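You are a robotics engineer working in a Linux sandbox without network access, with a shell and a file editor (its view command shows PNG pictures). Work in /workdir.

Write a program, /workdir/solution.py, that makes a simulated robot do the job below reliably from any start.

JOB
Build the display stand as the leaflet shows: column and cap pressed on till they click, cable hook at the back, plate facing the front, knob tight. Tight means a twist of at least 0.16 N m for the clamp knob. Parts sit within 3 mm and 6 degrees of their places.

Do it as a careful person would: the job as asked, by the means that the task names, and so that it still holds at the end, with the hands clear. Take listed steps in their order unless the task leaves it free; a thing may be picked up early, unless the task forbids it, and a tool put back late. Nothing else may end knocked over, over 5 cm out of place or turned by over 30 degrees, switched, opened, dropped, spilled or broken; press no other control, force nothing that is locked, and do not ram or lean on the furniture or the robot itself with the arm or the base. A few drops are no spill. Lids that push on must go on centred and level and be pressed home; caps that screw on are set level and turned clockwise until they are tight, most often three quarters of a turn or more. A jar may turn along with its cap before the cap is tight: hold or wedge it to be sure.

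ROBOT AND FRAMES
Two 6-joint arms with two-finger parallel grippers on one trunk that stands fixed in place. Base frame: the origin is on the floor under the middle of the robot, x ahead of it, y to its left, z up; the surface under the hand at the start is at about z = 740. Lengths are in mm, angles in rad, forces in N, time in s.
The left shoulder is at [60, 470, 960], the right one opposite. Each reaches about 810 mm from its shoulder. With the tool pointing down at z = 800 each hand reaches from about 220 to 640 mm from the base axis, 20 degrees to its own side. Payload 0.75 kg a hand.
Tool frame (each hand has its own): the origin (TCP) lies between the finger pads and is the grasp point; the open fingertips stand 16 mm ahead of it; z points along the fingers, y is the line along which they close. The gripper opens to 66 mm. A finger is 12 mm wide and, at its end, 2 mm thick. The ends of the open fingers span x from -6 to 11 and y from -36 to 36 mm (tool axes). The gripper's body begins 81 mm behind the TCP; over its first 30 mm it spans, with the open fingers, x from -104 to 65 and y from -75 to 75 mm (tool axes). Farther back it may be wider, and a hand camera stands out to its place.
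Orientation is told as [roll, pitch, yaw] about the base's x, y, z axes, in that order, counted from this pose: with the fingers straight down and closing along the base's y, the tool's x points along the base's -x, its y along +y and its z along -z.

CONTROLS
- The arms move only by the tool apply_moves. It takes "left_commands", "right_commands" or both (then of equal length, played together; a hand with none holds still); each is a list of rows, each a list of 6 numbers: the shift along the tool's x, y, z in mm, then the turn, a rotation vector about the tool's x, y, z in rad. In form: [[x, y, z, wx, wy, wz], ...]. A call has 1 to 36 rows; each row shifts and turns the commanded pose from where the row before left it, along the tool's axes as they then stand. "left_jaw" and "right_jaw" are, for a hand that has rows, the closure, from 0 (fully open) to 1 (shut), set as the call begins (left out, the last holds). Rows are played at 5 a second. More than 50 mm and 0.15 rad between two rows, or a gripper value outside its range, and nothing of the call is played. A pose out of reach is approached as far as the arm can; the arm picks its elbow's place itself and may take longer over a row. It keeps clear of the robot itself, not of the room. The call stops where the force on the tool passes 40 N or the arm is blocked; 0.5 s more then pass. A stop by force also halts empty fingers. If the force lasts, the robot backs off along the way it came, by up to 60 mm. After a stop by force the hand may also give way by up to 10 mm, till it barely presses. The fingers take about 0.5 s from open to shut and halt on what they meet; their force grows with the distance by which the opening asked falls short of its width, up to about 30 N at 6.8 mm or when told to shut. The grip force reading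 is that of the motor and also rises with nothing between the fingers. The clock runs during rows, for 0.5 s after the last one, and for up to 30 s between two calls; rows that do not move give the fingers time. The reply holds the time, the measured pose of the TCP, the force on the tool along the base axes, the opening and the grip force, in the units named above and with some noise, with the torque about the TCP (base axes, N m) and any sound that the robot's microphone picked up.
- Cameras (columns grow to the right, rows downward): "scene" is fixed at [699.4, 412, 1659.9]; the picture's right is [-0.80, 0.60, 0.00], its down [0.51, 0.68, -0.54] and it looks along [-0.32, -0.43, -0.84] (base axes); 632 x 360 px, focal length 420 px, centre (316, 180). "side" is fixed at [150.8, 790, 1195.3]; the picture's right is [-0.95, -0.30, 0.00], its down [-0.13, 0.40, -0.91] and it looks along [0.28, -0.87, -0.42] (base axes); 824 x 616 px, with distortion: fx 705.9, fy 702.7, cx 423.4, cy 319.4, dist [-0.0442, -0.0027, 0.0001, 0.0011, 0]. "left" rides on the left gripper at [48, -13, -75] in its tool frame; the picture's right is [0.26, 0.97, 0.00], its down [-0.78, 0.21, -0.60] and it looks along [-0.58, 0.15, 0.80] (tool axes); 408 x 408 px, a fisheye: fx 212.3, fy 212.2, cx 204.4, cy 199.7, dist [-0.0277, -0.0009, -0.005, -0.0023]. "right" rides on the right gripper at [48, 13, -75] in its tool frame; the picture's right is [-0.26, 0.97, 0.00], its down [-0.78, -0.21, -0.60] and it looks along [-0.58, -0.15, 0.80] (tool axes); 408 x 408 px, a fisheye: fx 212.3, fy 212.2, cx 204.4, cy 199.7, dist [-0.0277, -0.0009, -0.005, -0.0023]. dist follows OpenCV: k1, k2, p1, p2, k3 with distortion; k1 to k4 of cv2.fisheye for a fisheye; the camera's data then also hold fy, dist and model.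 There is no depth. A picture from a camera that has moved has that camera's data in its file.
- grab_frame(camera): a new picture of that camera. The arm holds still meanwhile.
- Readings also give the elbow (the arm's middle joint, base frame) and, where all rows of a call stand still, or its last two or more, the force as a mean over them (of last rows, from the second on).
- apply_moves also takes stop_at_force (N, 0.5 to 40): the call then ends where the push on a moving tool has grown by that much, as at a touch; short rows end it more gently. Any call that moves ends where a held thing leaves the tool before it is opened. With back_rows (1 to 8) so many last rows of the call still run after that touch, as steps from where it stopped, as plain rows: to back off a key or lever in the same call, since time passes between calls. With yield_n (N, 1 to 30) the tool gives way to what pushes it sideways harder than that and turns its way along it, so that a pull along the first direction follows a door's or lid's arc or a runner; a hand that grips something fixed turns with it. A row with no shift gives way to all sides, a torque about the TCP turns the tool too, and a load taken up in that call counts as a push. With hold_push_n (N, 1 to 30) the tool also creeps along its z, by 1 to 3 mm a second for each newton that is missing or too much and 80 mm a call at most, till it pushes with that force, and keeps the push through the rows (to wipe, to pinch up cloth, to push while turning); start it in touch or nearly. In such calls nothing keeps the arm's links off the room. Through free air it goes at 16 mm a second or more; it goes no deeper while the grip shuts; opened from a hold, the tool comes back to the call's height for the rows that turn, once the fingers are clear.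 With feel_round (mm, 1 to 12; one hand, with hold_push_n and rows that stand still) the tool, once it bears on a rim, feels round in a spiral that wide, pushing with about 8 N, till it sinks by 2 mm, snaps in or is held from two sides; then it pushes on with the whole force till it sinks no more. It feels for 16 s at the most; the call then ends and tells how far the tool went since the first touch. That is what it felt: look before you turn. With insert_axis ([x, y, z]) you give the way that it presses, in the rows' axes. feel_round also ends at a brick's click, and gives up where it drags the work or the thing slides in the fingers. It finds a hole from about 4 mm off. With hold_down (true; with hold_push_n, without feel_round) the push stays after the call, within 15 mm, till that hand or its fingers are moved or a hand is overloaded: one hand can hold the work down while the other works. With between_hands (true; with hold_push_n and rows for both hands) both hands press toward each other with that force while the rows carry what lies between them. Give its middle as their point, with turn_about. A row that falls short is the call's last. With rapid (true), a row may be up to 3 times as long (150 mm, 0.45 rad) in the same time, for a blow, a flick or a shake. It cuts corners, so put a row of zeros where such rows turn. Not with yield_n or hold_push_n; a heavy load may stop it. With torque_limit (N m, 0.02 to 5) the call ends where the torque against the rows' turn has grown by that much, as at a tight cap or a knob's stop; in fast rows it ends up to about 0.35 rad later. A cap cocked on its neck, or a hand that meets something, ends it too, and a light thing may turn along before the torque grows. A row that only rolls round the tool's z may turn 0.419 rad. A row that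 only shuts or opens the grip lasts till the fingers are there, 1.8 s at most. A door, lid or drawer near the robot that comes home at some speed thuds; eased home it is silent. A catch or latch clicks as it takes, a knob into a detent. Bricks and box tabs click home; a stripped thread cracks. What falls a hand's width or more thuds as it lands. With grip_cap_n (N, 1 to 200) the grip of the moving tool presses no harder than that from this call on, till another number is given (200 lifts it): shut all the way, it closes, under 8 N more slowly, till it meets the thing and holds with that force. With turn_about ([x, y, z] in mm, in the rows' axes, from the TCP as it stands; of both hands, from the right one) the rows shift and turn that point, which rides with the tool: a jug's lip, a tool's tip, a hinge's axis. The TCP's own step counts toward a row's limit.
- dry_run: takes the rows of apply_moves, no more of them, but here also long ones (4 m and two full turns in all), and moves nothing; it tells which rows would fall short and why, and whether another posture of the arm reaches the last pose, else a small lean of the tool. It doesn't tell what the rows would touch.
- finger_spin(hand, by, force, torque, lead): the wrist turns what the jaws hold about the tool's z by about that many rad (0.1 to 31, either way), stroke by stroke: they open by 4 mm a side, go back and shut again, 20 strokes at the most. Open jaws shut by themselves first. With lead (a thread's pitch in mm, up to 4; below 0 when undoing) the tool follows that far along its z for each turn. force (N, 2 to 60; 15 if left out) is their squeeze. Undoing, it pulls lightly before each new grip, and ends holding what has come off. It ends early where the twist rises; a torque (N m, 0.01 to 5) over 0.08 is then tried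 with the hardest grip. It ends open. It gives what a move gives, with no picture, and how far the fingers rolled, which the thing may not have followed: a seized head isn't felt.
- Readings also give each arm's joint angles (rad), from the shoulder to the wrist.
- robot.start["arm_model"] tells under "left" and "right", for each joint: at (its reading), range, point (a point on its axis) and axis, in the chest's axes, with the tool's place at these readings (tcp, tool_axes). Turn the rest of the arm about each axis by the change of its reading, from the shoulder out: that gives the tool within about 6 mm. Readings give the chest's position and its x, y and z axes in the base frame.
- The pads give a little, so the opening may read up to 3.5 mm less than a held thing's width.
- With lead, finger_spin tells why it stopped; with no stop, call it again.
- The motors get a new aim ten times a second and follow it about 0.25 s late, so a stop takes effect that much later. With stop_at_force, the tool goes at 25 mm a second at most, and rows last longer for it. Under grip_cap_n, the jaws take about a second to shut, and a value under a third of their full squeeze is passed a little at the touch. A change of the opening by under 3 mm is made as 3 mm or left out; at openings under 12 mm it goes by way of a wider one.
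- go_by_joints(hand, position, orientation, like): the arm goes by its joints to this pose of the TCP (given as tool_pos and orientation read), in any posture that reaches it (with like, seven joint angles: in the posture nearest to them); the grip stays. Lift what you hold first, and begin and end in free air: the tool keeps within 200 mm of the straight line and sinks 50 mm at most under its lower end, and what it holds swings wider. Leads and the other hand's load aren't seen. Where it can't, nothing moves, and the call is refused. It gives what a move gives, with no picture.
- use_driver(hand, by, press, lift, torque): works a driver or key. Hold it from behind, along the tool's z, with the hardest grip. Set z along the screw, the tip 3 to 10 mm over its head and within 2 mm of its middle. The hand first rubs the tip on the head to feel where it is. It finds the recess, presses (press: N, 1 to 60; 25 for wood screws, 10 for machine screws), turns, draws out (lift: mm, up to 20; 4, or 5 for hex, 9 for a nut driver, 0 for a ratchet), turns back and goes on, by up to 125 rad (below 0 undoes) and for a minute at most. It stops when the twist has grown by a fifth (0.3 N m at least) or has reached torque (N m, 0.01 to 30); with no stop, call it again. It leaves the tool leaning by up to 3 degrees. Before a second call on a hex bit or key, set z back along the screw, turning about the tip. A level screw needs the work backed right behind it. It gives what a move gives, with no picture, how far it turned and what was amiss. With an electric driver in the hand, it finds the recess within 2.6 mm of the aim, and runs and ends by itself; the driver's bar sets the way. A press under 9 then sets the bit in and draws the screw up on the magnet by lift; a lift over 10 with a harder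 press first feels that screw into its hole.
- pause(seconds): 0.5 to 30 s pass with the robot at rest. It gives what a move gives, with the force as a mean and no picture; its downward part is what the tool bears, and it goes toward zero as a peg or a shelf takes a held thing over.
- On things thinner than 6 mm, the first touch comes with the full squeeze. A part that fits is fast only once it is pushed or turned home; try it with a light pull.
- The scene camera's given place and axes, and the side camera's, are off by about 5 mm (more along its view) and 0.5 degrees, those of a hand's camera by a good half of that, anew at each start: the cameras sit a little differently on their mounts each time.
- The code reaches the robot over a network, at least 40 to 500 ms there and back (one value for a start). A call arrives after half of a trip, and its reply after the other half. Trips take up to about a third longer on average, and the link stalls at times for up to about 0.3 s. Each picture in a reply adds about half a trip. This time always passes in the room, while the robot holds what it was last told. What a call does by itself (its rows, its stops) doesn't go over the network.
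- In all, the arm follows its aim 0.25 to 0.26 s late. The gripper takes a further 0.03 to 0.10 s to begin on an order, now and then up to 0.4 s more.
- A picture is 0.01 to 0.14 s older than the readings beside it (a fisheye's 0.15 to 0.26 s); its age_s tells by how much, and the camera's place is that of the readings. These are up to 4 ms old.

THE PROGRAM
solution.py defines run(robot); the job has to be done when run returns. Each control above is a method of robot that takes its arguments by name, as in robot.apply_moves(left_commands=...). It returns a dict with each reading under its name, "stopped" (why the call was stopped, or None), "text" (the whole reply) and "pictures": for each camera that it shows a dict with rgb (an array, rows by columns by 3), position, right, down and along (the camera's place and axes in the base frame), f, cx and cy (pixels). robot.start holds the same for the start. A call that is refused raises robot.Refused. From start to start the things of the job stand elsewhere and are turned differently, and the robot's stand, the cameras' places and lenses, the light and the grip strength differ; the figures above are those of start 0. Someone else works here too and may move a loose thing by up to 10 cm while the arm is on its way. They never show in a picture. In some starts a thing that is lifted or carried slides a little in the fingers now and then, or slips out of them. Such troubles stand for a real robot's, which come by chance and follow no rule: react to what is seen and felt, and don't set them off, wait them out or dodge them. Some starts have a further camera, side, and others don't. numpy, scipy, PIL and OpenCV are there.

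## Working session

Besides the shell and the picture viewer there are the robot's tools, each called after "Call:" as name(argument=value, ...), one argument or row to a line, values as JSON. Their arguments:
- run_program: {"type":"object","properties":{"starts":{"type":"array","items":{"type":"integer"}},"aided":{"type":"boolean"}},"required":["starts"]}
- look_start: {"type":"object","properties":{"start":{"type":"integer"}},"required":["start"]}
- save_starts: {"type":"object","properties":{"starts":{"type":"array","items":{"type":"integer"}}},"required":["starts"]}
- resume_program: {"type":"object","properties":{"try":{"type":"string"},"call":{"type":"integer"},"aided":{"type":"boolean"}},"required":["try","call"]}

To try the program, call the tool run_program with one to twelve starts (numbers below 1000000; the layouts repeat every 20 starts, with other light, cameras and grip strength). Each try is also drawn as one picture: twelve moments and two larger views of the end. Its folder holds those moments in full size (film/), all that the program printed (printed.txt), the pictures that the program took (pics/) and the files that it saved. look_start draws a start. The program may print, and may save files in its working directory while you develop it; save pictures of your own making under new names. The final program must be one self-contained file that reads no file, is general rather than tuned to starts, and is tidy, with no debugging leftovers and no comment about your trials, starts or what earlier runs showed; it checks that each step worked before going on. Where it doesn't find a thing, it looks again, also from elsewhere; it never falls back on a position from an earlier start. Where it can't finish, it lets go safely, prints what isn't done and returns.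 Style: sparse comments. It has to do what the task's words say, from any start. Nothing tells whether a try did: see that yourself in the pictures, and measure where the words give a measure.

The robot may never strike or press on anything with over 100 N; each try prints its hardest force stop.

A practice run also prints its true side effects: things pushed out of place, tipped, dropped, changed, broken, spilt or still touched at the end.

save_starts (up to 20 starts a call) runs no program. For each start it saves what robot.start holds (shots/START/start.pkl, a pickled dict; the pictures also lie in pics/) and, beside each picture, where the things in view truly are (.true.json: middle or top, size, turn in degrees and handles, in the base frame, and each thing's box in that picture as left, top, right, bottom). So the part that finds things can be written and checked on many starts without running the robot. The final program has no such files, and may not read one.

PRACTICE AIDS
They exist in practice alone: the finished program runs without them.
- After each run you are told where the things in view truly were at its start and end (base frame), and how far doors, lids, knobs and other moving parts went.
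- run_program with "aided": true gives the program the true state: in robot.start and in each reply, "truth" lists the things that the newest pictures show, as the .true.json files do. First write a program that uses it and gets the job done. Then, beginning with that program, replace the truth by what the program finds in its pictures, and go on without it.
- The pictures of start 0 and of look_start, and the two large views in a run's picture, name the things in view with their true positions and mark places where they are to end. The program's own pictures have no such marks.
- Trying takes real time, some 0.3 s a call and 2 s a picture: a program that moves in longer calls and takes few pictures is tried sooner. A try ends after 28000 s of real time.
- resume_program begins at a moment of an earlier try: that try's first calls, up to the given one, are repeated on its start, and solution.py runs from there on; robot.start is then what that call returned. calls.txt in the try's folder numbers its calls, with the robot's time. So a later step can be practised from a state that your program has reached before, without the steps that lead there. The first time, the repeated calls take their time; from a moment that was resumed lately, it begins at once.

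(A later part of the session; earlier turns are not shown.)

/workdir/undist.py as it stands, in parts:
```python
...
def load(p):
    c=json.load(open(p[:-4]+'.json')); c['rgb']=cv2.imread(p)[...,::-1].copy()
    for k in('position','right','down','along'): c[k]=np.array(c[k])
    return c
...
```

```bash
cd /workdir && cat src/head.py src/job.py src/work.py
```

```text
"""Builds the display stand with two arms, guided by the cameras on their hands."""
import collections
import contextlib
import functools
import itertools

import cv2
import numpy as np
from scipy import ndimage
from scipy.spatial import ConvexHull
from scipy.spatial.distance import cdist
from scipy.spatial.transform import Rotation

TABLE, BOARD_TOP = 740.0, 748.0
UP = np.array([0.0, 0.0, 1.0])
DOWN = np.diag([-1.0, 1.0, -1.0])


class Trouble(Exception):
    """A step did not work out as planned."""


class Defeat(Exception):
    """The job cannot be finished."""


# The job

CLICKING = ("column", "cap")
PRESSES = (10, 15, 19, 22, 25, 28, 31, 34)
# Feeling for the post would swing these thin rings round in the fingers, so they are first set down anew this often
PECKS = {"boot": 4, "clip": 2}
PITCH, STROKE, KNOB_OPENING, KNOB_GRIP = 1.25, 2.4, 40.0, 22.0
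TIGHT = 0.34


class Job(Worker):
    def __init__(self, robot):
        super().__init__(robot)
        self.steps, self.done, self.site = make_steps(), 0, pose()

    def run(self):
        try:
            self.persist(self.survey, 2)
            self.build()
        except (Defeat, self.robot.Refused) as reason:
            print(f"Giving up: {reason}. Not done: {', '.join(step.kind for step in self.steps[self.done:])}.")
        self.clear_hands()

    def build(self):
        for step in self.steps[self.done:]:
            self.sounds.clear()
            self.persist(functools.partial(self.advance, step), 30)
            print(f"The {step.kind} is on.")
            self.done += 1

    def clear_hands(self):
        for arm in self.arms:
            try:
                self.recover(None)
                if arm.held:
                    spot = self.planner.choose_spot(self.step_of(arm.held), arm)[1]
                    self.let_go(arm) if spot is None else self.put(arm, spot)
                self.park(arm)
            except (Trouble, self.robot.Refused) as trouble:
                print(f"The {arm.name} hand may not be clear: {trouble}.")

    def part(self, kind):
        return self.scene.parts(kind)[0]

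    def step_of(self, part):
        return next(step for step in self.steps if step.kind == part.kind and step.part in (None, part))

    def holder(self):
        return next((arm for arm in self.arms if arm.held), None)

    def clicked(self):
        """Whether a catch has snapped shut in this step, and not popped open since."""
        heard = " ".join(self.sounds)
        return heard.rfind("snap") > heard.rfind("pop")

    def survey(self):
        self.park(self.arms[0])
        missing = [kind for kind in TURNS for _ in range(len(self.scene.parts(kind)), 1 + (kind == "spacer"))]
        self.search(missing, usual_rests)
        if not self.scene.parts("foot"):
            raise Trouble("the foot was not found")
        self.scene.furnish()
        return True

    def advance(self, step):
        """Takes a step one stage further. Returns whether it is complete."""
        arm = self.holder()
        if step.part:
            return self.secure(step)
        if step.kind == "column" and norm((self.part("foot").T - self.site)[:3, 3]) > 20:
            self.draw_near()
        elif not arm:
            self.fetch(step)
        elif arm.held.kind != step.kind:
            self.set_down(arm)
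        else:
            self.deliver(step, arm)
        return False

    def draw_near(self):
        """Slides the foot to where both hands can work on it, after clearing its way."""
        foot = self.part("foot")
        plan = self.planner.choose_drag(foot, self.steps)
        if not plan:
            self.site = foot.T
            return
        arm, tool, path, blockers, whole_way = plan
        keep_clear = [(foot.shape, T) for T in whole_way[::-3]]
        for part in [holder.held for holder in self.arms if holder.held] + blockers:
            if not part.parent:
                hand, grip, width = self.planner.choose_pick(self.step_of(part), part, keep_clear)
                self.pick(hand, part, grip, width)
            self.set_down(part.parent, keep_clear)
        self.drag(arm, foot, tool, path)

    def set_down(self, arm, keep_clear=()):
        spot = self.planner.choose_spot(self.step_of(arm.held), arm, keep_clear)[1]
        if spot is None:
            raise Trouble(f"there is no room to put the {arm.held.kind} down")
        self.put(arm, spot)

    def fetch(self, step):
        parts = [part for part in self.scene.parts(step.kind) if not part.parent]
        if len(parts) < sum(later.kind == step.kind for later in self.steps[self.done:]):
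            return self.seek(step)
        step.maybe_on = False
        for part in parts:
            with contextlib.suppress(OutOfReach):
                arm, tool, width = self.planner.choose_pick(step, part)
                return self.pick(arm, part, tool, width)
        if step.kind not in RINGS or lean(part.T) > 0.3:
            self.find_again(part)
            raise OutOfReach(f"neither hand can get at the {step.kind}")
        arm, tool, pull = self.planner.choose_rake(part)
        self.rake(arm, part, tool, pull)

    def seek(self, step):
        """Looks for a missing part by turns on the table and on its post, onto which it may have dropped."""
        step.searches += 1
        if step.searches > 8:
            raise Defeat(f"the {step.kind} was not found")
        if step.maybe_on:
            step.part = Thing(self.belief, step.kind, step.rest, np.zeros(6), self.part(step.base))
            step.part.rest_at(step.rest)
            self.scene.things.append(step.part)
        else:
            self.search([step.kind])
        step.maybe_on = not step.maybe_on

    def deliver(self, step, arm):
        """Installs the part in the hand, or puts it down where it can be taken in a better way."""
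        cost, seat, low = self.planner.choose_seat(step, arm)
        cost += 3 * max(self.mishaps - 1, 0)
        if cost > step.detour() + 0.5:
            other, spot = self.planner.choose_spot(step, arm)
            if spot is not None and other + step.detour() <= cost:
                step.regrasps += 1
                return self.put(arm, spot)
        if not np.isfinite(cost):
            raise Trouble(f"the {step.kind} can neither be installed nor put down")
        self.install(step, arm, seat, low)

    def install(self, step, arm, seat, low):
        part, base = arm.held, self.part(step.base)
        step.maybe_on = True
        self.thread(step, arm, seat)
        G, origin = base.where() @ raised(seat, low) @ inv(part.T), part.T[:3, 3]
        if step.kind in CLICKING:
            with contextlib.suppress(Trouble):
                self.lead_down(arm, G, origin)
            self.press(arm, G, origin)
            # Fingers that have slid down may hold the stand itself, and must not be drawn back shut.
            if (G - arm.where())[2, 3] < 4 and not self.entered(step, arm, seat):
                raise Trouble(f"the {part.kind} did not go in straight")
        step.part, part.parent, arm.held = part, base, None
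        part.rest_at(step.rest)
        if step.kind not in CLICKING + ("knob",):
            self.lead_down(arm, G, origin)
        # The knob sits on the very tip of the stud, and must not rise with the hand.
        self.let_go(arm, 4 * (step.kind == "knob"))

    def offset(self, step, arm, seat):
        return difference(self.part(step.base).where() @ seat, arm.held.where())

    def entered(self, step, arm, seat):
        """Whether the part in the hand is on its post."""
        if step.kind in CLICKING and self.clicked():
            return True
        if self.offset(step, arm, seat)[2] < step.entry - 3.5:
            self.look(arm, arm.held)
        d = self.offset(step, arm, seat)
        return d[2] < step.entry - 3.5 and norm(d[:2]) < 4 and norm(d[3:5]) < 0.1

    def thread(self, step, arm, seat):
        """Gets the part in the hand onto the tip of its post."""
        part, base, planned, misses = arm.held, self.part(step.base), arm.held.T, 0
        offset = functools.partial(self.offset, step, arm, seat)

        def goal(height):
            return base.where() @ raised(seat, max(step.entry + height, 0)) @ inv(part.T)

        self.go(arm, arm.solve(goal(HOVER)))
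        for _ in range(9):
            self.check_hold(arm, planned, base.root())
            near = norm(offset()[:2]) < 5
            arm.settle(goal(8), 1.2, part.T[:3, 3])
            if near and norm(offset()[:2]) < 2.5:
                arm.straight(goal(-8 if step.base == "arm" else -11), 4, learn=False)
                if self.entered(step, arm, seat):
                    return
                misses += 1
                if misses > PECKS.get(part.kind, 0) and norm(offset()[3:5]) < 0.1:
                    arm.feel_for_hole()
                    if self.entered(step, arm, seat):
                        return
            if offset()[2] < step.entry + 4:
                arm.straight(raised(arm.where(), step.entry + HOVER - offset()[2]))
        raise Trouble(f"the {part.kind} does not go onto its place")

    def lead_down(self, arm, G, point):
        arm.straight(G, learn=False)
        for force in (6, 12):
            if (arm.where() - G)[2, 3] > 6:
                arm.exert(G, [-force * UP] * 2, point)

    def press(self, arm, G, point):
        """Pushes down ever harder, till a click is heard or the fingers slide."""
        for force in PRESSES:
            if self.clicked() or (G - arm.where())[2, 3] > 6 or arm.exert(G, [-force * UP] * 2, point):
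                break
        arm.relax()

    def inspect(self, step):
        """Looks at a part on its post. Returns how high it is over its seat, or None if it is not there."""
        part = step.part
        turns = np.arange(-0.7, 0.51, 0.05) if step.kind == "plate" else [0.0]
        poses = [raised(step.rest, height) @ pose(R=rz(turn))
                 for height in np.arange(0, step.entry, 1.5) for turn in turns]
        for attempt in range(3):
            arm, q = self.planner.choose_view(part, attempt > 0)
            self.go(arm, q, OPEN)
            if self.scene.choose_fit(self.look(arm, part.root()), part, poses):
                return part.T[2, 3] - step.seat[2, 3]
        return None

    def secure(self, step):
        """Checks a part on its post and works on what is amiss. Returns whether all is well."""
        if step.kind in CLICKING and self.clicked():
            return True
        part, height = step.part, self.inspect(step)
        if height is None:
            self.scene.lose(part)
            step.part, step.fast, step.maybe_on = None, False, False
            raise Trouble(f"the {step.kind} is not on its post")
        if step.kind == "knob":
            return self.clamp(step, height)
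        if step.kind in CLICKING and (step.pushes < 2 or height > 0.8):
            self.press_with_tips(step)
        elif height > (6 if step.base == "arm" else 3) + step.pushes:
            self.push_home(step)
        else:
            if step.kind == "clip" and hook_turn(Scan(self.views[-1]), part):
                print("Not done: the cable hook is not at the back.")
            part.rest_at(step.rest @ pose(R=rz(heading(inv(step.rest) @ part.T) * (step.kind == "plate"))))
            return True
        return False

    def press_with_tips(self, step):
        point = [14.6, 0, COLUMN_LENGTH] if step.kind == "column" else [0, 0, CAP_TOP]
        tools = [turn @ aim(point, 0, slant) @ pose(-TIP)
                 for turn in turns_of(step.kind) for slant in np.arange(0, 0.9, 0.1)]
        arm, tool, _ = self.planner.choose_touch(step.part, tools, 0)
        self.reach(arm, step.part, tool, 0)
        self.press(arm, step.part.where() @ tool, TIP)
        step.pushes += 1
        self.scene.withdraw(arm)

    def push_home(self, step):
        """Takes hold of a part that is stuck on its post, and leads it down."""
        part, grasps = step.part, all_grasps(step.kind)
        fit, low = step.fit(grasps)
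        usable = np.isfinite(fit) & (grasps.width == grasps.width[0])
        step.pushes += 1
        arm, tool, width = self.planner.choose_touch(part, grasps.tool[usable], grasps.width[0])
        self.grasp(arm, part, tool, width)
        lowest = low[norm(difference(tool, grasps.tool)).argmin()]
        height = min(lowest, part.T[2, 3] - step.seat[2, 3])
        self.lead_down(arm, part.parent.where() @ raised(step.seat, height - 3) @ tool, PAD)
        part.rest_at(step.rest)
        self.let_go(arm)

    # The knob

    def clamp(self, step, height):
        plate = self.part("plate")
        if not step.fast:
            self.tighten(step, height)
            return False
        if self.inspect(self.step_of(plate)) is None:
            raise Trouble("the plate cannot be seen")
        askew = wrap(heading(plate.where()) - heading(self.part("foot").T))
        if abs(askew) < 0.055:
            return True
        self.swivel(step, plate, askew)
        return False

    def at_knob(self, arm, height, roll, above=0.0):
        """The joint readings that put the pads round the knob and the roll axis on the stud, or the hand above that."""
        middle = apply(self.part("arm").where() @ self.steps[-1].seat, (KNOB_GRIP + height + above) * UP)
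        x, y, _ = middle - shoulder(arm.name)
        G = aim(middle, np.arctan2(y, x), above / 200) @ arm.flange.T @ arm.drift.T
        return np.r_[arm.solve(G)[:5], SIDE[arm.name] * roll]

    def come_to_knob(self, height, roll):
        arm = min(self.arms, key=lambda a: strain(self.at_knob(a, height, 0), True))
        self.go(arm, self.at_knob(arm, height, roll, 50), KNOB_OPENING + 4)
        for above in (20, 0):
            self.look(arm, self.part("foot"))
            arm.straight(arm.links(self.at_knob(arm, height, roll, above))[1], 5)
        return arm

    def hold_knob(self, arm, height, roll):
        arm.settle(arm.links(self.at_knob(arm, height, roll))[1], 1.5, PAD * UP)
        arm.grip(0)
        if not 26 < arm.width < 34:
            raise Trouble("the fingers did not shut on the knob")

    def tighten(self, step, height):
        arm = self.come_to_knob(height, -STROKE)
        for _ in range(13):
            self.hold_knob(arm, height, -STROKE)
            if arm.roll(2 * STROKE - 0.3, 0.3 if height > 3.5 else 0.13, torque_limit=0.25) and self.twist_home(arm):
                step.fast, height = True, 0
                break
            turned = SIDE[arm.name] * arm.q[5] + STROKE
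            height = max(height - PITCH * turned / (2 * np.pi), 0)
            arm.grip(KNOB_OPENING)
            arm.roll(-turned, 0.4)
        step.part.rest_at(raised(step.rest, height))
        self.let_go(arm)

    def twist_home(self, arm):
        """Turns on in small steps till the twist tells that the knob is tight."""
        arm.relax()
        for turn in [0.05] + [0.03] * 12:
            arm.roll(turn, 0.1)
            if arm.twist > TIGHT:
                return True
        return False

    def slacken(self, step):
        arm = self.come_to_knob(0, 1.0)
        self.hold_knob(arm, 0, 1.0)
        step.fast = False
        arm.roll(-2.0, 0.13)
        self.let_go(arm)

    def swivel(self, step, plate, askew):
        """Slackens the knob, and turns the plate to the front by the top edge of its blade."""
        tools = [aim([46.6, 0, 52], yaw, slant) @ pose(-PAD)
                 for yaw in (np.pi / 2, -np.pi / 2) for slant in np.arange(-0.8, 1.05, 0.1)]
        arm, tool, width = self.planner.choose_touch(plate, tools, 3.2)
        # Tightening carries the plate along a little, so it is aimed that far short.
        step.lead = 0.04 if step.lead is None else np.clip(step.lead - 0.7 * askew, -0.05, 0.15)
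        goal = plate.T @ pose(R=rz(step.lead - askew))
        self.slacken(step)
        self.grasp(arm, plate, tool, width)
        plate.rest_at(goal)
        arm.straight(plate.where() @ tool, 2, learn=False)
        arm.settle(plate.where() @ tool, 1.0)
        self.let_go(arm)


def run(robot):
    Job(robot).run()
# Looking at things and handling them

PARK = (290, 340, 1020, 0, 0)
LOOKOUTS = np.array([(420, 40, 1010, 0.7, 0.15), (360, 110, 1010, 0.5, -0.2), (530, 180, 1010, 0, 0.2),
                     (530, 330, 1010, -0.6, -0.2), (380, 280, 1010, 0.9, -0.1), PARK])
# Parts that are easy to tell come first
SEARCH_ORDER = (["foot"], ["arm", "plate", "knob", "clip", "boot", "cap"], ["washer", "spacer", "column"])


class Missing(Trouble):
    def __init__(self, thing):
        super().__init__(f"the {thing.kind} is not where it was")
        self.thing = thing


def posture(arm, x, outward, z, yaw, slant):
    side = SIDE[arm.name]
    return inverse(arm.name, aim([x, -side * outward, z], side * yaw, slant))


class Worker:
    def __init__(self, robot):
        self.robot, self.belief, self.sounds = robot, Belief(), []
        self.scene = Scene(self.belief)
        self.arms = [Arm(robot, self.belief, name, self.sounds) for name in SIDE]
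        self.planner = Planner(self.scene, self.arms)
        self.views, self.mishaps = [], 0
        for arm, partner in itertools.permutations(self.arms):
            arm.partner = partner

    def park(self, arm):
        if norm(arm.q - posture(arm, *PARK)) > 0.1:
            self.scene.travel(arm, posture(arm, *PARK))

    def go(self, arm, q, opening=None):
        self.park(arm.partner)
        self.scene.travel(arm, q, opening)

    def shoot(self, arm, keep=False):
        while self.views and not keep:
            self.views.pop().node.forget()
        for thing in self.scene.things:
            if thing.rest is not None:
                thing.fade(thing.rest, PLAY[thing.kind], 0.85)
        self.views.append(arm.picture())
        self.views[-1].screens = bodies(arm.partner)
        return self.views[-1]

    def look(self, arm, *doubtful, least=0.36):
        """Fits the estimates to a new picture. The doubtful things may have shifted, and have to be seen."""
        scene, view = self.scene, self.shoot(arm)
        self.belief.absorb([scene.sight(view, t) for t in scene.things if t.root() not in doubtful])
        for thing in [thing for thing in doubtful if scene.refit(view, thing) < least]:
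            raise Missing(thing)
        return view

    def search(self, kinds, rests=all_rests):
        """Looks over the table, and then again from elsewhere, till a part of each listed kind is found."""
        scene, views = self.scene, []
        groups = [[kind for kind in kinds if kind in group] for group in SEARCH_ORDER]
        for elsewhere in (self.mishaps > 2, True):
            for arm, lookout in itertools.product(self.arms, LOOKOUTS):
                q = posture(arm, *lookout + elsewhere * scene.random.uniform(-1, 1, 5) * [50, 50, 30, 0.5, 0.15])
                room = scene.gap(arm, q[None], hand_cloud(OPEN, arm.held), scene.obstacles())
                if np.isfinite(strain(q)) and room > 20:
                    self.go(arm, q, None if arm.held else OPEN)
                    if scene.anchor(self.shoot(arm, bool(views))):
                        views.append(self.views[-1])
            for options in ((rests, 1.25, False), (rests, 1.0, False), (all_rests, 1.0, True)) if views else ():
                groups = [scene.find(group, views, *options) for group in groups if group]
                if not any(groups):
                    return
            rests = all_rests

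    def reach(self, arm, part, tool, width):
        """Brings the fingers to a pose in a part's frame, checking on the way that the part is still there."""
        planned = part.where() @ tool
        self.go(arm, arm.solve(backed(planned, APPROACH)), min(width + SLACK, OPEN) if width else 0)
        self.look(arm, part.root())
        if apart(planned, part.where() @ tool) > 15:
            raise Trouble(f"the {part.kind} has shifted")
        arm.straight(backed(part.where() @ tool, 22), 12)
        self.look(arm, part.root())
        arm.settle(backed(part.where() @ tool, 22), 2.5)
        arm.straight(part.where() @ tool, 6, learn=False)

    def grasp(self, arm, part, tool, width):
        self.reach(arm, part, tool, width)
        small = part.kind in ("washer", "plate", "knob")
        if arm.settle(part.where() @ tool, 1.8 - 0.3 * small, tries=3 + 4 * small) > 4.5 - 2 * small:
            raise Trouble(f"the fingers did not get round the {part.kind}")
        arm.grip(0)
        if not width - 5 < arm.width < width + 4:
            raise Trouble(f"the fingers did not shut on the {part.kind}")

    def pick(self, arm, part, tool, width):
        self.grasp(arm, part, tool, width)
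        part.hand_to(arm, np.zeros(6))
        part.loosen(spread_of(1.2, 0.03), tool @ pose(PAD))
        arm.held, arm.held_width = part, arm.width
        self.mishaps, self.planner.tried = 0, []
        centred = spread_of([99, 0.4, 99], [0.02, 9, 0.02 if TURNS[part.kind] < 12 else 9])
        self.belief.update([Tie(lambda: part.guess() @ tool @ pose(PAD), pose(PAD), centred)], (1, 1))
        arm.straight(raised(arm.where(), LIFT), 8)
        self.look(arm, part)

    def check_hold(self, arm, planned, *doubtful):
        self.look(arm, arm.held, *doubtful)
        if norm(difference(planned, arm.held.T) * spread_of(0.7, 100)) > 16:
            raise Trouble(f"the {arm.held.kind} has shifted in the fingers")

    def put(self, arm, spot):
        part = arm.held
        self.go(arm, arm.solve(raised(spot, LIFT) @ inv(part.T)))
        with contextlib.suppress(Missing if self.mishaps > 1 else ()):
            self.check_hold(arm, part.T)
        arm.straight(raised(spot, 6) @ inv(part.T))
        if arm.settle(raised(spot, 6) @ inv(part.T), 3) > 10 + 5 * self.mishaps:
            raise Trouble(f"the {part.kind} did not come down where it should")
        arm.straight(raised(spot, -1.5) @ inv(part.T), 2, learn=False)
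        part.hand_to(None, spread_of(1, 0.02))
        self.scene.level(part)
        self.let_go(arm)

    def let_go(self, arm, push=0.0):
        arm.held = None
        arm.relax(push)
        arm.grip(min(arm.width + SLACK + 2, OPEN))
        self.scene.withdraw(arm)

    def rake(self, arm, part, tool, pull):
        """Draws a ring along by the shut fingertips in its bore."""
        self.reach(arm, part, tool, 0)
        G = part.where() @ tool
        arm.settle(G, 2, TIP)
        for beyond in (14, 0):
            arm.straight(pose(pull + beyond * unit(pull)) @ G, 5, learn=False)
        part.become(pose(pull) @ part.T, spread_of([4, 4, 3], [0.05, 0.05, 0.15]))
        self.scene.withdraw(arm)
        self.look(arm, part, least=0.5)

    def drag(self, arm, foot, tool, path):
        """Slides the foot by its stub."""
        self.grasp(arm, foot, tool, HOLDS["foot"][0][1])
        path = foot.T @ inv(path[0]) @ path
        poses, force = np.concatenate([line(a, b, 3) for a, b in zip(path @ tool, path[1:] @ tool)]), 4.0
        for _ in range(30):
            here = arm.where()[:3, 3]
            k = norm(poses[:, :3, 3] - here).argmin()
            G = poses[min(k + 5, len(poses) - 1)]
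            pull = force * unit((G[:3, 3] - here) * [1, 1, 0])
            if k >= len(poses) - 2 or force > 30 or arm.exert(G, [pull] * 2, PAD):
                break
            force += 0.25 * np.clip(norm(G[:3, 3] - here) - norm(arm.where()[:3, 3] - here) - 2, -8, 12)
        arm.relax()
        T = arm.where() @ inv(tool)
        foot.become(pose(lift(T[:2, 3], BOARD_TOP), rz(heading(T))), spread_of([3, 3, 0.3], [0.003, 0.003, 0.08]))
        self.scene.board.loosen(spread_of([1.5, 1.5, 0], [0, 0, 0.005]))
        self.let_go(arm)
        self.look(arm, foot)

    def recover(self, trouble):
        """Frees the hands after a trouble, and forgets what has turned out wrong."""
        self.mishaps += 1
        for arm in self.arms:
            if arm.held:
                arm.play([arm.command] * 3, check=False)
            if arm.lost_hold():
                self.scene.lose(arm.held)
                arm.held = None
            if self.scene.gap(arm, arm.q[None], hand_cloud(arm.width, arm.held), self.scene.obstacles()) < 12:
                self.scene.withdraw(arm) if arm.held else self.let_go(arm)
            if arm.held:
                self.scene.refit(self.shoot(arm), arm.held)
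        if isinstance(trouble, Missing) and not trouble.thing.parent:
            self.find_again(trouble.thing)
        if trouble and self.mishaps % 4 == 0 and not any(arm.held for arm in self.arms):
            # Loose parts may have been mistaken for each other.
            self.search_anew([t for t in self.scene.things[1:] if not t.parent and t.kind != "foot"])

    def find_again(self, thing):
        """Looks for a thing that has been moved: first where it was, then all over the table."""
        if not any(arm.held for arm in self.arms):
            arm, q = self.planner.choose_view(thing)
            self.go(arm, q, OPEN)
            with contextlib.suppress(Missing):
                return self.look(arm, thing, least=0.5)
        self.search_anew([thing])

    def search_anew(self, things):
        """Replaces things by those that a search finds. The foot is moved instead, with all that is on it."""
        scene, fixtures = self.scene, self.scene.fixtures
        scene.fixtures = fixtures + [(t.shape, t.where()) for t in scene.things if t.root() in things]
        stand = [t for t in scene.things if t.root() in things and t.root().kind == "foot"]
        scene.things = [t for t in scene.things if t not in stand]
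        for thing in [t for t in things if t not in stand]:
            scene.lose(thing)
        try:
            if things:
                self.search([thing.kind for thing in things])
        finally:
            for found in scene.parts("foot") if stand else ():
                stand[0].root().become(found.guess(), np.zeros(6))
                scene.lose(found)
            scene.things, scene.fixtures = scene.things + stand, fixtures

    def persist(self, advance, tries):
        """Works on, recovering from each trouble, till advance reports that it is through."""
        last = None
        for _ in range(tries):
            try:
                if last:
                    trouble, last = last, None
                    self.recover(trouble)
                if advance():
                    return
            except Trouble as trouble:
                print(f"Trouble: {trouble}.")
                last = trouble
        raise Defeat(last or "it did not work after many tries")
```

```bash
cd /workdir && cat src/arm.py src/room.py src/parts.py
```

```text
# One arm: its calibration and its moves

DRIFT = spread_of(0.5, 0.003)
FRICTION_LAG = np.array([0.005, 0.013, 0.007, 0.003, 0.002, 0.003])
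SCATTER = np.array([0.002, 0.003, 0.003, 0.008, 0.006, 0.008])
STIFFNESS = np.array([70.0, 160.0, 200.0, 55.0, 75.0, 28.0])
OPEN = 66.0
OUT_OF_REACH = "out of reach"
# The middle of the pads, and the end of the shut fingers
PAD, TIP = np.array([3.0, 0.0, 10.0]), np.array([3.3, 0.0, 15.7])


def camera_pose(picture):
    axes = np.c_[picture["right"], picture["down"], picture["along"]]
    return pose(picture["position"], Rotation.from_matrix(axes).as_matrix())


class Arm:
    def __init__(self, robot, belief, name, sounds):
        self.robot, self.belief, self.name, self.sounds = robot, belief, name, sounds
        self.root = pose(shoulder(name) - 127 * UP)
        self.offsets = Offsets(belief, np.zeros(6), np.full(6, 0.027))
        self.base = Node(belief, self.root, spread_of(2.5, 0.006))
        self.flange = Node(belief, pose([-1, 0.3, 0]), spread_of(1.5, 0.008))
        self.drift = Node(belief, pose(), DRIFT)
        self.reading = None
        self.note(robot.start)
        self.command = self.reading
        self.given_mount = inv(self.reading) @ camera_pose(robot.start["pictures"][name])
        self.mount = Node(belief, self.given_mount, spread_of([2.3, 2.3, 4.5], 0.006))
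        self.bias, self.lag = np.zeros(6), FRICTION_LAG.copy()
        self.doubt = np.array([np.diag([0.006, 0.25 * lag]) ** 2 for lag in FRICTION_LAG])
        self.partner = self.held = self.held_width = None
        self.calibrated = self.adrift = False
        self.calibrate(robot.start["pictures"][name])

    def note(self, reply):
        value = {key[len(self.name) + 1:]: v for key, v in reply.items() if key.startswith(self.name + "_")}
        self.set_reading(pose(value["tool_pos"], Rotation.from_euler("xyz", value["orientation"]).as_matrix() @ DOWN))
        self.angles = np.delete(np.array(value["joint angles"], float), 2)
        self.width, self.force, self.twist = value["width"], norm(value["force"]), value["moment"][2]

    def set_reading(self, T):
        if self.reading is not None:
            d = difference(self.reading, T)
            self.drift.fade(pose(), DRIFT, np.exp(-(norm(d[:3]) + 150 * norm(d[3:])) / 250))
        self.reading = T

    def call(self, control, **options):
        reply = getattr(self.robot, control)(**options)
        for arm in (self, self.partner):
            arm.note(reply)
        return self.listen(reply)

    def listen(self, reply):
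        self.sounds += [line for line in reply["text"].splitlines() if line.startswith("heard")]
        return reply

    # The true pose of the tool

    def place(self):
        q = self.angles + self.offsets.T
        T = forward(self.name, q)
        J = np.zeros((6, STATES))
        J[:, self.offsets.slot] = difference(T, forward(self.name, q + 1e-5 * np.eye(6))).T / 1e-5
        rest = inv(self.root) @ self.reading @ inv(forward(self.name, self.angles))
        return self.base.guess() @ rest @ Guess(T, J) @ self.flange.guess() @ self.drift.guess()

    def where(self):
        return self.links(self.q)[1]

    @property
    def q(self):
        return inverse(self.name, self.reading, self.angles)

    def links(self, q):
        fore, tool = self.base.T @ inv(self.root) @ np.array(links(self.name, q + self.offsets.T))
        return fore, tool @ self.flange.T @ self.drift.T

    def solve(self, G, near=None):
        """The joint readings at which the tool is truly at the poses G."""
        T = self.root @ inv(self.base.T) @ G @ inv(self.flange.T @ self.drift.T)
        return inverse(self.name, T, near) - self.offsets.T

    def calibrate(self, picture):
        """Finds where the camera sits on the hand, if a picture shows the fingers well enough."""
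        sight = Sight(View(picture, self.mount, pose(), self.width), finger_edges(self.width), lambda: Guess(pose()))
        before = self.belief.save()
        best = 0.8, before
        for shift in sorted(itertools.product(range(-2, 3), range(-2, 3), range(-3, 4)), key=norm):
            sight.hint = inv(self.mount.T @ pose(np.multiply(shift, [3, 3, 4.5])))
            self.belief.update([sight], HINTED + (1, 1))
            best = max(best, (sight.score, self.belief.save()), key=lambda b: b[0])
            self.belief.restore(before)
            if best[0] > 0.85 and norm(shift) > 1:
                break
        self.belief.restore(best[1])
        self.calibrated = best[1] is not before

    def picture(self):
        picture = self.listen(self.robot.grab_frame(camera=self.name))["pictures"][self.name]
        self.set_reading(camera_pose(picture) @ inv(self.given_mount))
        if not self.calibrated and not self.held:
            self.calibrate(picture)
        node = Node(self.belief, self.place() @ self.mount.guess(), spread_of(0.05, 0.0004))
        return View(picture, node, self.mount.T, self.width)

    # Moves

    def play(self, poses, opening=None, check=True, **options):
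        """Commands these poses, one a row. Returns why the robot stopped, or None."""
        poses = np.concatenate([line(a, b, 48, 0.41 if norm(difference(a, b)[:5]) < 1e-7 else 0.145)
                                for a, b in zip([self.command, *poses], poses)])
        if opening is not None:
            options[self.name + "_jaw"] = float(np.clip(1 - opening / OPEN, 0, 1))
        for part in np.array_split(poses, (len(poses) + 35) // 36):
            rows = difference(np.concatenate([[self.command], part[:-1]]), part).round(7)
            reply = self.call("apply_moves", **{self.name + "_commands": rows.tolist()}, **options)
            stopped = reply["stopped"] or (OUT_OF_REACH if OUT_OF_REACH in reply["text"] else None)
            self.command = self.reading if stopped else part[-1]
            self.adrift |= bool(stopped) or self.force > 30
            if check and self.lost_hold():
                raise Trouble(f"the {self.held.kind} slipped out of the fingers")
            if stopped:
                return stopped
        return None

    def lost_hold(self):
        return self.held is not None and self.width < self.held_width - 8

    def follow(self, path, opening=None, learn=True):
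        """Runs through joint readings, leading each moving joint by its friction, then lets the joints rest."""
        side = np.clip(np.diff(np.vstack([self.q, path]), axis=0) / 0.0006, -1, 1)
        lead = path + self.bias + side * self.lag
        self.doubt[:, 0, 0] += min(0.001 + 0.015 * norm((path[-1] - self.q)[:5]), 0.007) ** 2
        self.doubt[:, 1, 1] += (0.03 * FRICTION_LAG) ** 2
        stopped = self.play(forward(self.name, np.vstack([lead, lead[-1], path[-1] + self.bias])), opening)
        if stopped and stopped != OUT_OF_REACH:
            raise Trouble(f"the {self.name} hand met something")
        self.adrift |= np.abs(path[-1] - self.q).max() > 0.04
        if learn and not stopped and self.force < 10 and np.abs(path[-1] - self.q).max() < 0.04:
            self.learn(np.clip(path[-1] - self.q, -0.02, 0.02), side[-1])
        return stopped

    def renew_command(self):
        """Gives the commanded pose outright: rows only add to it, and the robot resets it under overload."""
        T = forward(self.name, self.q + self.bias)
        angles = Rotation.from_matrix(T[:3, :3] @ DOWN).as_euler("xyz")
        with contextlib.suppress(self.robot.Refused):
            self.call("go_by_joints", hand=self.name, position=T[:3, 3].tolist(), orientation=angles.tolist(),
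                      like=np.insert(self.angles, 2, 0).tolist())
            self.command, self.adrift = T, False

    def learn(self, short, side):
        """Adapts each joint's sag and friction to how far it fell short, coming from the given side."""
        H = np.c_[np.ones(6), side]
        spread = dot(self.doubt, H[:, None])
        gain = spread * ((np.abs(side) == 1) / (dot(H, spread) + SCATTER ** 2))[:, None]
        self.bias = np.clip(self.bias + gain[:, 0] * short, -0.04, 0.04)
        self.lag = np.clip(self.lag + gain[:, 1] * short, 0.5 * FRICTION_LAG, 1.8 * FRICTION_LAG)
        self.doubt -= gain[:, :, None] * spread[:, None]

    def straight(self, G, step=8.0, learn=True):
        return self.follow(self.chain(line(self.where(), G, step)), learn=learn)

    def chain(self, poses, near=None):
        path = [self.q if near is None else near]
        for G in poses:
            path.append(self.solve(G, path[-1]))
        return np.array(path[1:])

    def settle(self, G, tolerance, point=PAD, tries=3):
        """Corrects the tool's pose till a point of it is within the tolerance; height counts for less."""
        for attempt in range(tries + 1):
            T = self.where()
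            error = norm((apply(G, point) - apply(T, point)) * [1, 1, 0.5])
            turn = norm(difference(T, G)[3:])
            if (error < tolerance and turn < 0.02) or attempt == tries:
                return error
            goal = pose(apply(G, point), T[:3, :3]) @ pose(-point) if turn < 0.012 else G
            self.follow(self.solve(goal, self.q)[None])

    def deflection(self, q, force, point=np.zeros(3)):
        """How far the soft joints must be commanded past q for a point of the tool to exert a force."""
        spots = apply(forward(self.name, q + 1e-5 * np.r_[np.zeros((1, 6)), np.eye(6)]), point)
        return (spots[1:] - spots[0]) @ force / 1e-5 / 1000 / STIFFNESS

    def exert(self, G, forces, point=np.zeros(3), **options):
        """Aims at the pose G while pushing with each of the forces in turn, one a row."""
        q = self.solve(G, self.q)
        return self.play(forward(self.name, np.array([q + self.bias + self.deflection(q, f, point) for f in forces])),
                         **options)

    def relax(self, push=0.0):
        """Takes the load off the arm, but for a push downward."""
        q = self.q + self.bias + self.deflection(self.q, -push * UP)
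        self.play(line(self.command, forward(self.name, q), 10))

    def roll(self, angle, step, **options):
        turns = np.linspace(0, angle, int(abs(angle) / step) + 2)[1:]
        return self.play(self.command @ pose(R=rz(turns)), **options)

    def grip(self, opening):
        self.play([self.command] * 3, opening)

    def feel_for_hole(self):
        down = (-UP @ self.where()[:3, :3]).tolist()
        rows = {self.name + "_commands": [[0] * 6] * 2}
        self.call("apply_moves", **rows, hold_push_n=4, feel_round=3.5, insert_axis=down)
        self.command = self.reading


# Keeping clear of things

FAR = 30.0
FLOOR = block(-500, 1500, -1500, 1500, 0, TABLE)
PLATFORM = block(-200, 185, -600, 600, 700, 836)
FOREARM = block(0, FORE + 25, -32, 32, -32, 32)
JAWS = block(-25, 30, -60, 60, -80, 16)


class Cloud:
    """Points on a body, each with a margin, in small groups."""

    def __init__(self, points, margins, cell=30.0, size=16):
        group = np.unique(np.floor(points / cell), axis=0, return_inverse=True)[1].ravel()
        members = [np.flatnonzero(group == g) for g in range(group.max() + 1)]
        index = np.array([np.resize(m[i:i + size], size) for m in members for i in range(0, len(m), size)])
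        self.points, self.margins = points[index], np.broadcast_to(margins, len(points))[index]
        self.centres = self.points.mean(1)
        self.radii = (norm(self.points - self.centres[:, None]) + self.margins).max(1)

    def gap(self, poses, obstacles, limit=FAR):
        """For each pose of the body, its distance from the obstacles, up to the limit."""
        best = np.full(len(poses), float(limit))
        for shape, T in obstacles:
            local = inv(T) @ poses
            outside = np.clip(np.abs(apply(local, self.centres) - shape.centre) - shape.half, 0, None)
            i, j = np.nonzero(norm(outside) < self.radii + limit)
            for k in np.array_split(np.arange(len(i)), len(i) // 1000 + 1) if len(i) else ():
                gaps = shape.distance(apply(local[i[k]], self.points[j[k]])) - self.margins[j[k]]
                np.minimum.at(best, i[k], gaps.min(1))
        return best


def finger_cloud():
    fine, coarse = FINGER.skin(4), FINGER.skin(9)
    return np.r_[fine[fine[:, 2] > -10], coarse[coarse[:, 2] <= -10]]


FINGER_POINTS, GRIPPER_POINTS = finger_cloud(), GRIPPER.skin(12)
FOREARM_CLOUD = Cloud(np.outer(np.arange(0, FORE + 1, 20), [1, 0, 0]), 36.0)
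SKINS = {kind: shape.skin(6) for kind, shape in SHAPES.items() if kind != "board"}


def hand_cloud(width, held=None):
    """The hand with its fingers this far apart, and the part that it holds."""
    finger = FINGER_POINTS + [0, width / 2, 0]
    points = np.r_[finger, finger * [1, -1, 1], GRIPPER_POINTS]
    margins = np.clip(-points[:, 2] / 16, 0, 6)
    if held:
        skin = apply(held.T, SKINS[held.kind])
        points, margins = np.r_[points, skin], np.r_[margins, np.zeros(len(skin))]
    return Cloud(points, margins)


empty_hand = functools.cache(hand_cloud)


def bodies(arm):
    fore, tool = arm.links(arm.q)
    return [(GRIPPER, tool), (JAWS, tool), (FOREARM, fore)]


class Room:
    def __init__(self):
        self.things, self.fixtures = [], []
        self.random = np.random.default_rng(0)

    def obstacles(self, skip=()):
        things = [(t.shape, t.where()) for t in self.things if t not in skip and t.root().parent is None]
        return [(FLOOR, pose()), (PLATFORM, pose())] + self.fixtures + things

    def gap(self, arm, q, cloud, obstacles, limit=FAR):
        fore, tool = arm.links(q)
        return np.minimum(cloud.gap(tool, obstacles, limit), FOREARM_CLOUD.gap(fore, obstacles, limit))

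    def route(self, arm, goal, cloud, margin=20.0):
        """Joint readings, a row apart, that lead to the goal through free air."""
        obstacles = self.obstacles() + bodies(arm.partner)
        ends = np.array([arm.q, goal])
        tools = arm.links(ends)[1]
        room_at_ends = self.gap(arm, ends, cloud, obstacles)
        known = {}

        def free(i, j):
            if (i, j) not in known:
                path = joint_line(arm.name, stops[i], stops[j], 14, 0.1)
                away = [apart(T, arm.links(path)[1], 100) for T in tools]
                need = np.minimum(margin, np.min(room_at_ends[:, None] - 1 + margin / 100 * np.array(away), 0))
                known[i, j] = (self.gap(arm, path, cloud, obstacles) >= need).all()
            return known[i, j]

        stops = list(ends)
        for extra in (0, 10, 30, 60):
            while len(stops) < 2 + extra:
                share = self.random.choice([0, 1, self.random.random()])
                T = forward(arm.name, ends[0] + share * (ends[1] - ends[0]))
                T[:3, 3] += self.random.normal(size=3) * extra + UP * self.random.uniform(20, 200)
                T[:2, 3] += unit((shoulder(arm.name) - T[:3, 3])[:2]) * self.random.uniform(0, 120)
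                q = inverse(arm.name, T, ends[0] + share * (ends[1] - ends[0]))
                if np.isfinite(strain(q)):
                    stops.append(q)
            length = norm((np.array(stops)[:, None] - stops) * [1, 1, 1, 0.5, 0.5, 0.3]) + 0.05
            ways = [(0, 1)] + [(0, i, 1) for i in range(2, len(stops))]
            ways += [(0, i, j, 1) for i, j in itertools.permutations(range(2, len(stops)), 2)]
            for way in sorted(ways, key=lambda w: length[w[:-1], w[1:]].sum()):
                legs = sorted(zip(way, way[1:]), key=lambda leg: min(leg))
                if all(known.get(leg, True) for leg in legs) and all(free(*leg) for leg in legs):
                    return np.concatenate([joint_line(arm.name, stops[i], stops[j]) for i, j in zip(way, way[1:])])
        if margin > 10:
            return self.route(arm, goal, cloud, margin / 2)
        raise Trouble(f"no free way for the {arm.name} arm")

    def travel(self, arm, goal, opening=None):
        if not np.isfinite(strain(goal, True)):
            raise Trouble(f"the {arm.name} arm cannot reach that far")
        if arm.adrift:
            arm.renew_command()
        path = self.route(arm, goal, hand_cloud(max(opening or 0, arm.width), arm.held))
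        eased = np.vstack([(arm.q + path[0]) / 2, path[:-1], (3 * path[-1] + np.vstack([arm.q, path])[-2]) / 4, goal])
        stopped = arm.follow(eased, opening)
        if stopped or np.abs(arm.q - goal).max() > 0.15:
            raise Trouble(f"the {arm.name} arm did not arrive ({stopped or 'other posture'})")

    def withdraw(self, arm):
        """Draws the hand straight out into free air."""
        T, cloud, obstacles = arm.where(), hand_cloud(arm.width, arm.held), self.obstacles()
        back, home = -T[:3, 2], unit((shoulder(arm.name) - T[:3, 3]) * [1, 1, 0])
        best = -np.inf, T
        for length, way in itertools.product((60, 90, 120), (back, UP, back + unit(back * [1, 1, 0]), back + home)):
            G = pose(length * unit(way)) @ T
            path = arm.chain(line(T, G, 5))
            gap = self.gap(arm, np.vstack([arm.q, path]), cloud, obstacles)
            merit = min(gap[-1], 15) + 5 * min(gap.min() - min(gap[0], 4), 0) - length / 30 - min(strain(path[-1]), 20)
            best = max(best, (merit, G), key=lambda b: b[0])
        arm.straight(best[1], learn=False)


def joint_line(hand, a, b, step=26.0, turn=0.12):
    T = forward(hand, a + np.linspace(0, 1, 9)[:, None] * (b - a))
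    d = difference(T[:-1], T[1:])
    count = int(8 * max(norm(d[:, :3]).max() / step, norm(d[:, 3:]).max() / turn, np.abs(b - a).max() / 8 / 0.15)) + 1
    return a + np.linspace(0, 1, count + 1)[1:, None] * (b - a)


# The parts, in mm: each has its origin at the bottom of its bore or stub, and x toward the stand's front

FOOT_TOP, STUB_TOP, COLUMN_LENGTH, STUD_X, STUD_TOP, CAP_PLUG, CAP_TOP = 14.0, 56.0, 200.0, 70.0, 79.0, 7.8, 17.7
# In how many turns about its upright axis a part looks the same
TURNS = {"foot": 1, "column": 4, "boot": 4, "clip": 1, "spacer": 4, "arm": 1, "washer": 12, "plate": 1, "cap": 4,
         "knob": 12}
REVERSIBLE = ("spacer", "washer")
HOOK = lift([[-23.5, -12], [-42, -12], [-47.4, -6.4], [-47.4, 6.4], [-42, 12], [-32, 12]], 7)


def disc(r):
    return square(2 * r, r), r


def sleeve(width, height, r=4.5, taper=0.0):
    s = Shape()
    s.prism(square(width, r), r, 0, height, taper=taper, bore=(square(37.5, 0.5), 0.5))
    return s


def make_shapes():
    s = {name: Shape() for name in ("column", "washer", "plate", "cap", "knob")}
    s["board"] = Shape(3.0)
    s["board"].prism(rect(-150.2, 150.2, -320.4, 320.4, 13), 13, -8, 0, fillet=1.0, rims=(0.3, 1), sides=0)
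    s["foot"] = Shape(2.0)
    s["foot"].prism(np.array([[119.5, -78.3], [119.5, 78.3], [-9.4, 49.4], [-9.4, -49.4]]), 25.5, 0, FOOT_TOP,
                    fillet=3.0, rims=(0.4, 1))
    s["foot"].prism(square(28.7, 0.3), 0.3, FOOT_TOP, 48.2, fillet=0.1, rims=(0.5, 0))
    s["foot"].prism(square(28.7, 0.3), 0.3, 48.2, STUB_TOP, taper=1.75, fillet=0.1, rims=(0, 1))
    bore = square(29.3, 0.5), 0.5
    s["column"].prism(square(36, 4), 4, 0, COLUMN_LENGTH, fillet=0.3, bore=bore)
    s["column"].rim(square(36, 4), 4, 12, 1, 0, 0, 1, painted=True)
    s["boot"] = sleeve(56.4, 19.8, taper=5.0)
    s["clip"] = sleeve(47, 14)
    s["clip"].wire(HOOK, 2.8)
    s["spacer"] = sleeve(45, 35, 4.2)
    s["arm"] = sleeve(49, 34.2)
    s["arm"].prism(rect(22, STUD_X, -13, 13, 0.1), 0.1, 0, 34.2, sides=0)
    s["arm"].prism(square(26, 13) + [STUD_X, 0], 13, 0, 34.2)
    s["arm"].prism(square(7.2, 3.6) + [STUD_X, 0], 3.6, 34.2, STUD_TOP, rims=(0, 1))
    s["washer"].prism(*disc(12.9), 0, 5, bore=disc(4.3))
    s["plate"].prism(*disc(12.9), 0, 26.2, bore=disc(4.1))
    s["plate"].prism(rect(7, 46, -7, 7, 0.5), 0.5, 0, 26.2, sides=0)
    s["plate"].prism(square(92, 9), 9, 45, 48.2, frame=pose([0, 0, 13.2], ry(np.pi / 2)), fillet=0.5)
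    s["cap"].prism(square(25.8, 1), 1, 0, 1.3, taper=-1.3, fillet=0.1, rims=(0.5, 0), sides=0)
    s["cap"].prism(square(28.4, 1), 1, 1.3, CAP_PLUG, fillet=0.1, rims=(0.5, 0))
    s["cap"].prism(square(37, 4.2), 4.2, CAP_PLUG, 15.7, fillet=0.1)
    s["cap"].prism(square(37, 4.2), 4.2, 15.7, CAP_TOP, taper=2.1, fillet=0.1, rims=(0, 0.6), sides=0)
    s["knob"].prism(*disc(15.7), 5, 17, bore=disc(3.9))
    s["knob"].prism(*disc(9), 0, 5, bore=disc(3.9), rims=(0.3, 0), sides=0)
    return {name: shape.done() for name, shape in s.items()}


def make_finger():
    """One finger, with y counted from its gripping face."""
    s = Shape()
    s.solid([[7.6, 0, 16], [-1.1, 0, 15.4], [7.6, 1.5, 16], [-1.1, 1.5, 15.4], [10.1, 3.95, 12], [-25.1, 6.9, -52],
             [19.5, 6, -40], [19.5, 26, -40], [-22, 7.5, -60], [-22, 26, -60], [20, 8, -60], [20, 26, -60]])
    s.solid([[x, y, z] for y in (7.5, 26.5) for x, z in ((19, -40), (26, -46), (29.5, -52), (28, -58), (19, -62))])
    s.box(-18, 21, 8, 26.5, -81, -60)
    return s.done()


def make_gripper():
    s = Shape()
    for box in ((-22, 24, -75, 75, -100, -78), (36, 66, -28, 28, -98, -70),
                (-104, -58, -22, 22, -135, -92), (-60, -20, -15, 15, -135, -105),
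                (-25, 30, -30, 30, -160, -100), (-25, 25, -25, 25, -220, -160)):
        s.box(*box)
    return s.done()


def finger_edges(width):
    s = Shape(1.0)
    s.corners = [FINGER.points]
    for side in (1, -1):
        for a, b, n1, n2, weight in (([7.6, 0.05, 16], [-1.1, 0, 15.4], [0, -1, 0], [0, 0, 1], 2),
                                     ([-1.75, 0.37, 12], [-25.1, 6.9, -52], [0, -1, 0.1], [-1, 0, 0.3], 1),
                                     ([10.1, 3.95, 12], [17.5, 20.1, -25], [1, 0, 0.2], [0, 1, 0.3], 1)):
            flip, shift = np.array([1, side, 1]), np.array([0, width / 2, 0])
            s.edge((a + shift) * flip, (b + shift) * flip, n1 * flip, n2 * flip, weight=weight)
    return s.done()


def block(*box):
    s = Shape()
    s.box(*box)
    return s.done()


def inner_middle(shape):
    points = shape.centre + shape.half * np.random.default_rng(0).uniform(-1, 1, (20000, 3))
    return points[shape.distance(points) < 0].mean(0)


def ways_to_lie(kind):
    """The poses in which a part can lie on level ground, with its middle over the origin; the upright one first."""
    planes, middle = planes_of(SHAPES[kind].points), MIDDLES[kind]
    found = {}
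    for plane in planes[np.argsort(planes[:, 2])]:
        down, height = plane[:3], -plane @ np.r_[middle, 1]
        R = Rotation.align_vectors([-UP], [down])[0].as_matrix()
        around = middle + (rz(np.arange(8) * np.pi / 4) @ [2, 0, -height]) @ R
        if (around @ planes[:, :3].T + planes[:, 3]).max() < 0.02:
            key = tuple(down.round(1) + 0.0) if TURNS[kind] == 1 else round(down[2], 1)
            found.setdefault(key, pose(height * UP, R) @ pose(-middle))
    return [T for T in found.values() if T[2, 2] > -0.9 or kind not in REVERSIBLE]


SHAPES = make_shapes()
MIDDLES = {kind: inner_middle(shape) for kind, shape in SHAPES.items()}
RESTS = {kind: ways_to_lie(kind)[:1 if kind in ("foot", "washer") else None] for kind in TURNS}
FINGER, GRIPPER = make_finger(), make_gripper()
```

```bash
cd /workdir && sed -n 120,156p runs/038_start250/calls.txt | cut -c1-200; ls runs/038_start250/pics | sed -n 1,400p | awk -F_ '$1>=125 && $1<=160' | grep png
```

```text
120 263.8 s grab_frame
121 266.1 s apply_moves
122 266.3 s grab_frame
123 268.6 s apply_moves
124 270.1 s apply_moves
125 272.3 s apply_moves
126 272.5 s grab_frame
127 280.1 s apply_moves
128 280.2 s grab_frame
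129 283.7 s apply_moves
130 284.9 s apply_moves
131 286.2 s apply_moves
132 288.2 s apply_moves
133 288.4 s grab_frame
134 293.9 s apply_moves
135 294.7 s apply_moves
136 296.2 s apply_moves
137 298.9 s apply_moves
138 304.0 s apply_moves
139 308.9 s apply_moves
140 309.0 s grab_frame
141 317.6 s apply_moves
142 317.7 s grab_frame
143 320.0 s apply_moves
144 320.1 s grab_frame
145 322.3 s apply_moves
146 323.8 s apply_moves
147 326.0 s apply_moves
148 326.1 s grab_frame
149 330.9 s apply_moves
150 332.2 s apply_moves
151 333.2 s go_by_joints
152 337.0 s apply_moves
153 341.3 s apply_moves
154 341.4 s grab_frame
155 345.9 s apply_moves
156 346.1 s grab_frame
127_left.png
129_left.png
133_left.png
136_left.png
145_right.png
147_right.png
152_right.png
154_right.png
160_right.png
```

```bash
cd /workdir && python3 - <<'E'
import glob,json
for f in sorted(glob.glob('runs/038_start250/pics/*.json'))[50:85]:
    j=json.load(open(f)); print(f.split('/')[-1], {k:(v if not isinstance(v,list) else [round(x,2) for x in v]) for k,v in j.items() if k in('position','along','t','age_s')})
E
grep -c grab_frame runs/038_start250/calls.txt; head -148 runs/038_start250/calls.txt | grep -c grab_frame; ls runs/038_start250/pics/*.png | wc -l
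```

```text
196_left.json {'position': [466.4, 167.1, 1074.1], 'along': [0.72, 0.15, -0.68], 'age_s': 0.167}
198_left.json {'position': [510.3, 300.9, 1091.5], 'along': [0.25, 0.36, -0.9], 'age_s': 0.187}
200_left.json {'position': [343.1, 304.5, 1090.9], 'along': [0.43, -0.29, -0.85], 'age_s': 0.182}
203_left.json {'position': [240.3, 328.0, 1095.9], 'along': [0.58, 0.15, -0.8], 'age_s': 0.171}
205_right.json {'position': [366.8, -65.5, 1075.0], 'along': [0.63, 0.31, -0.71], 'age_s': 0.181}
207_right.json {'position': [327.1, -113.2, 1089.9], 'along': [0.43, 0.06, -0.9], 'age_s': 0.18}
209_right.json {'position': [468.0, -168.3, 1076.5], 'along': [0.73, -0.15, -0.67], 'age_s': 0.156}
211_right.json {'position': [510.9, -299.8, 1092.3], 'along': [0.24, -0.35, -0.91], 'age_s': 0.163}
213_right.json {'position': [342.9, -305.4, 1087.8], 'along': [0.43, 0.29, -0.85], 'age_s': 0.157}
216_right.json {'position': [241.0, -328.1, 1095.9], 'along': [0.58, -0.14, -0.8], 'age_s': 0.177}
218_left.json {'position': [405.3, 92.3, 1062.2], 'along': [0.61, -0.26, -0.75], 'age_s': 0.188}
220_left.json {'position': [318.5, 93.8, 1086.1], 'along': [0.44, 0.06, -0.9], 'age_s': 0.199}
222_left.json {'position': [538.4, 331.3, 1075.5], 'along': [0.27, 0.43, -0.86], 'age_s': 0.196}
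225_left.json {'position': [327.8, 324.8, 1111.8], 'along': [0.4, -0.38, -0.84], 'age_s': 0.17}
227_left.json {'position': [257.1, 339.4, 1096.7], 'along': [0.57, -0.04, -0.82], 'age_s': 0.17}
230_right.json {'position': [305.4, -125.3, 1109.1], 'along': [0.38, 0.21, -0.9], 'age_s': 0.182}
232_right.json {'position': [514.4, -318.7, 1101.3], 'along': [0.28, -0.3, -0.91], 'age_s': 0.16}
234_right.json {'position': [314.5, -336.2, 1065.9], 'along': [0.36, 0.35, -0.87], 'age_s': 0.187}
237_right.json {'position': [211.5, -338.6, 1114.8], 'along': [0.56, -0.34, -0.75], 'age_s': 0.156}
239_right.json {'position': [354.0, -105.7, 926.2], 'along': [0.9, 0.27, -0.35], 'age_s': 0.178}
241_right.json {'position': [452.4, -181.2, 929.6], 'along': [0.34, 0.85, -0.41], 'age_s': 0.173}
244_right.json {'position': [336.9, -101.3, 942.0], 'along': [0.9, 0.21, -0.38], 'age_s': 0.18}
247_left.json {'position': [361.5, 34.9, 1078.9], 'along': [0.71, -0.02, -0.71], 'age_s': 0.17}
249_left.json {'position': [301.6, 123.0, 1114.5], 'along': [0.47, -0.04, -0.88], 'age_s': 0.178}
251_left.json {'position': [491.6, 184.8, 1051.2], 'along': [0.67, -0.12, -0.73], 'age_s': 0.172}
253_left.json {'position': [448.4, 277.0, 1102.4], 'along': [0.39, 0.21, -0.9], 'age_s': 0.197}
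255_left.json {'position': [388.0, 341.9, 1088.0], 'along': [0.45, -0.39, -0.81], 'age_s': 0.174}
258_left.json {'position': [262.3, 329.0, 1084.8], 'along': [0.59, 0.24, -0.77], 'age_s': 0.182}
261_right.json {'position': [361.5, -71.5, 1079.2], 'along': [0.66, -0.02, -0.75], 'age_s': 0.182}
263_right.json {'position': [349.9, -123.4, 1114.9], 'along': [0.42, -0.03, -0.91], 'age_s': 0.172}
265_right.json {'position': [485.1, -311.5, 1098.3], 'along': [0.33, -0.31, -0.89], 'age_s': 0.166}
267_right.json {'position': [335.8, -349.1, 1096.7], 'along': [0.43, 0.29, -0.85], 'age_s': 0.172}
269_right.json {'position': [272.7, -316.7, 1078.7], 'along': [0.43, -0.24, -0.87], 'age_s': 0.162}
273_left.json {'position': [406.9, 111.9, 1083.6], 'along': [0.39, -0.52, -0.76], 'age_s': 0.175}
275_left.json {'position': [328.2, 143.9, 1117.3], 'along': [0.39, -0.01, -0.92], 'age_s': 0.175}
147
41
151
```

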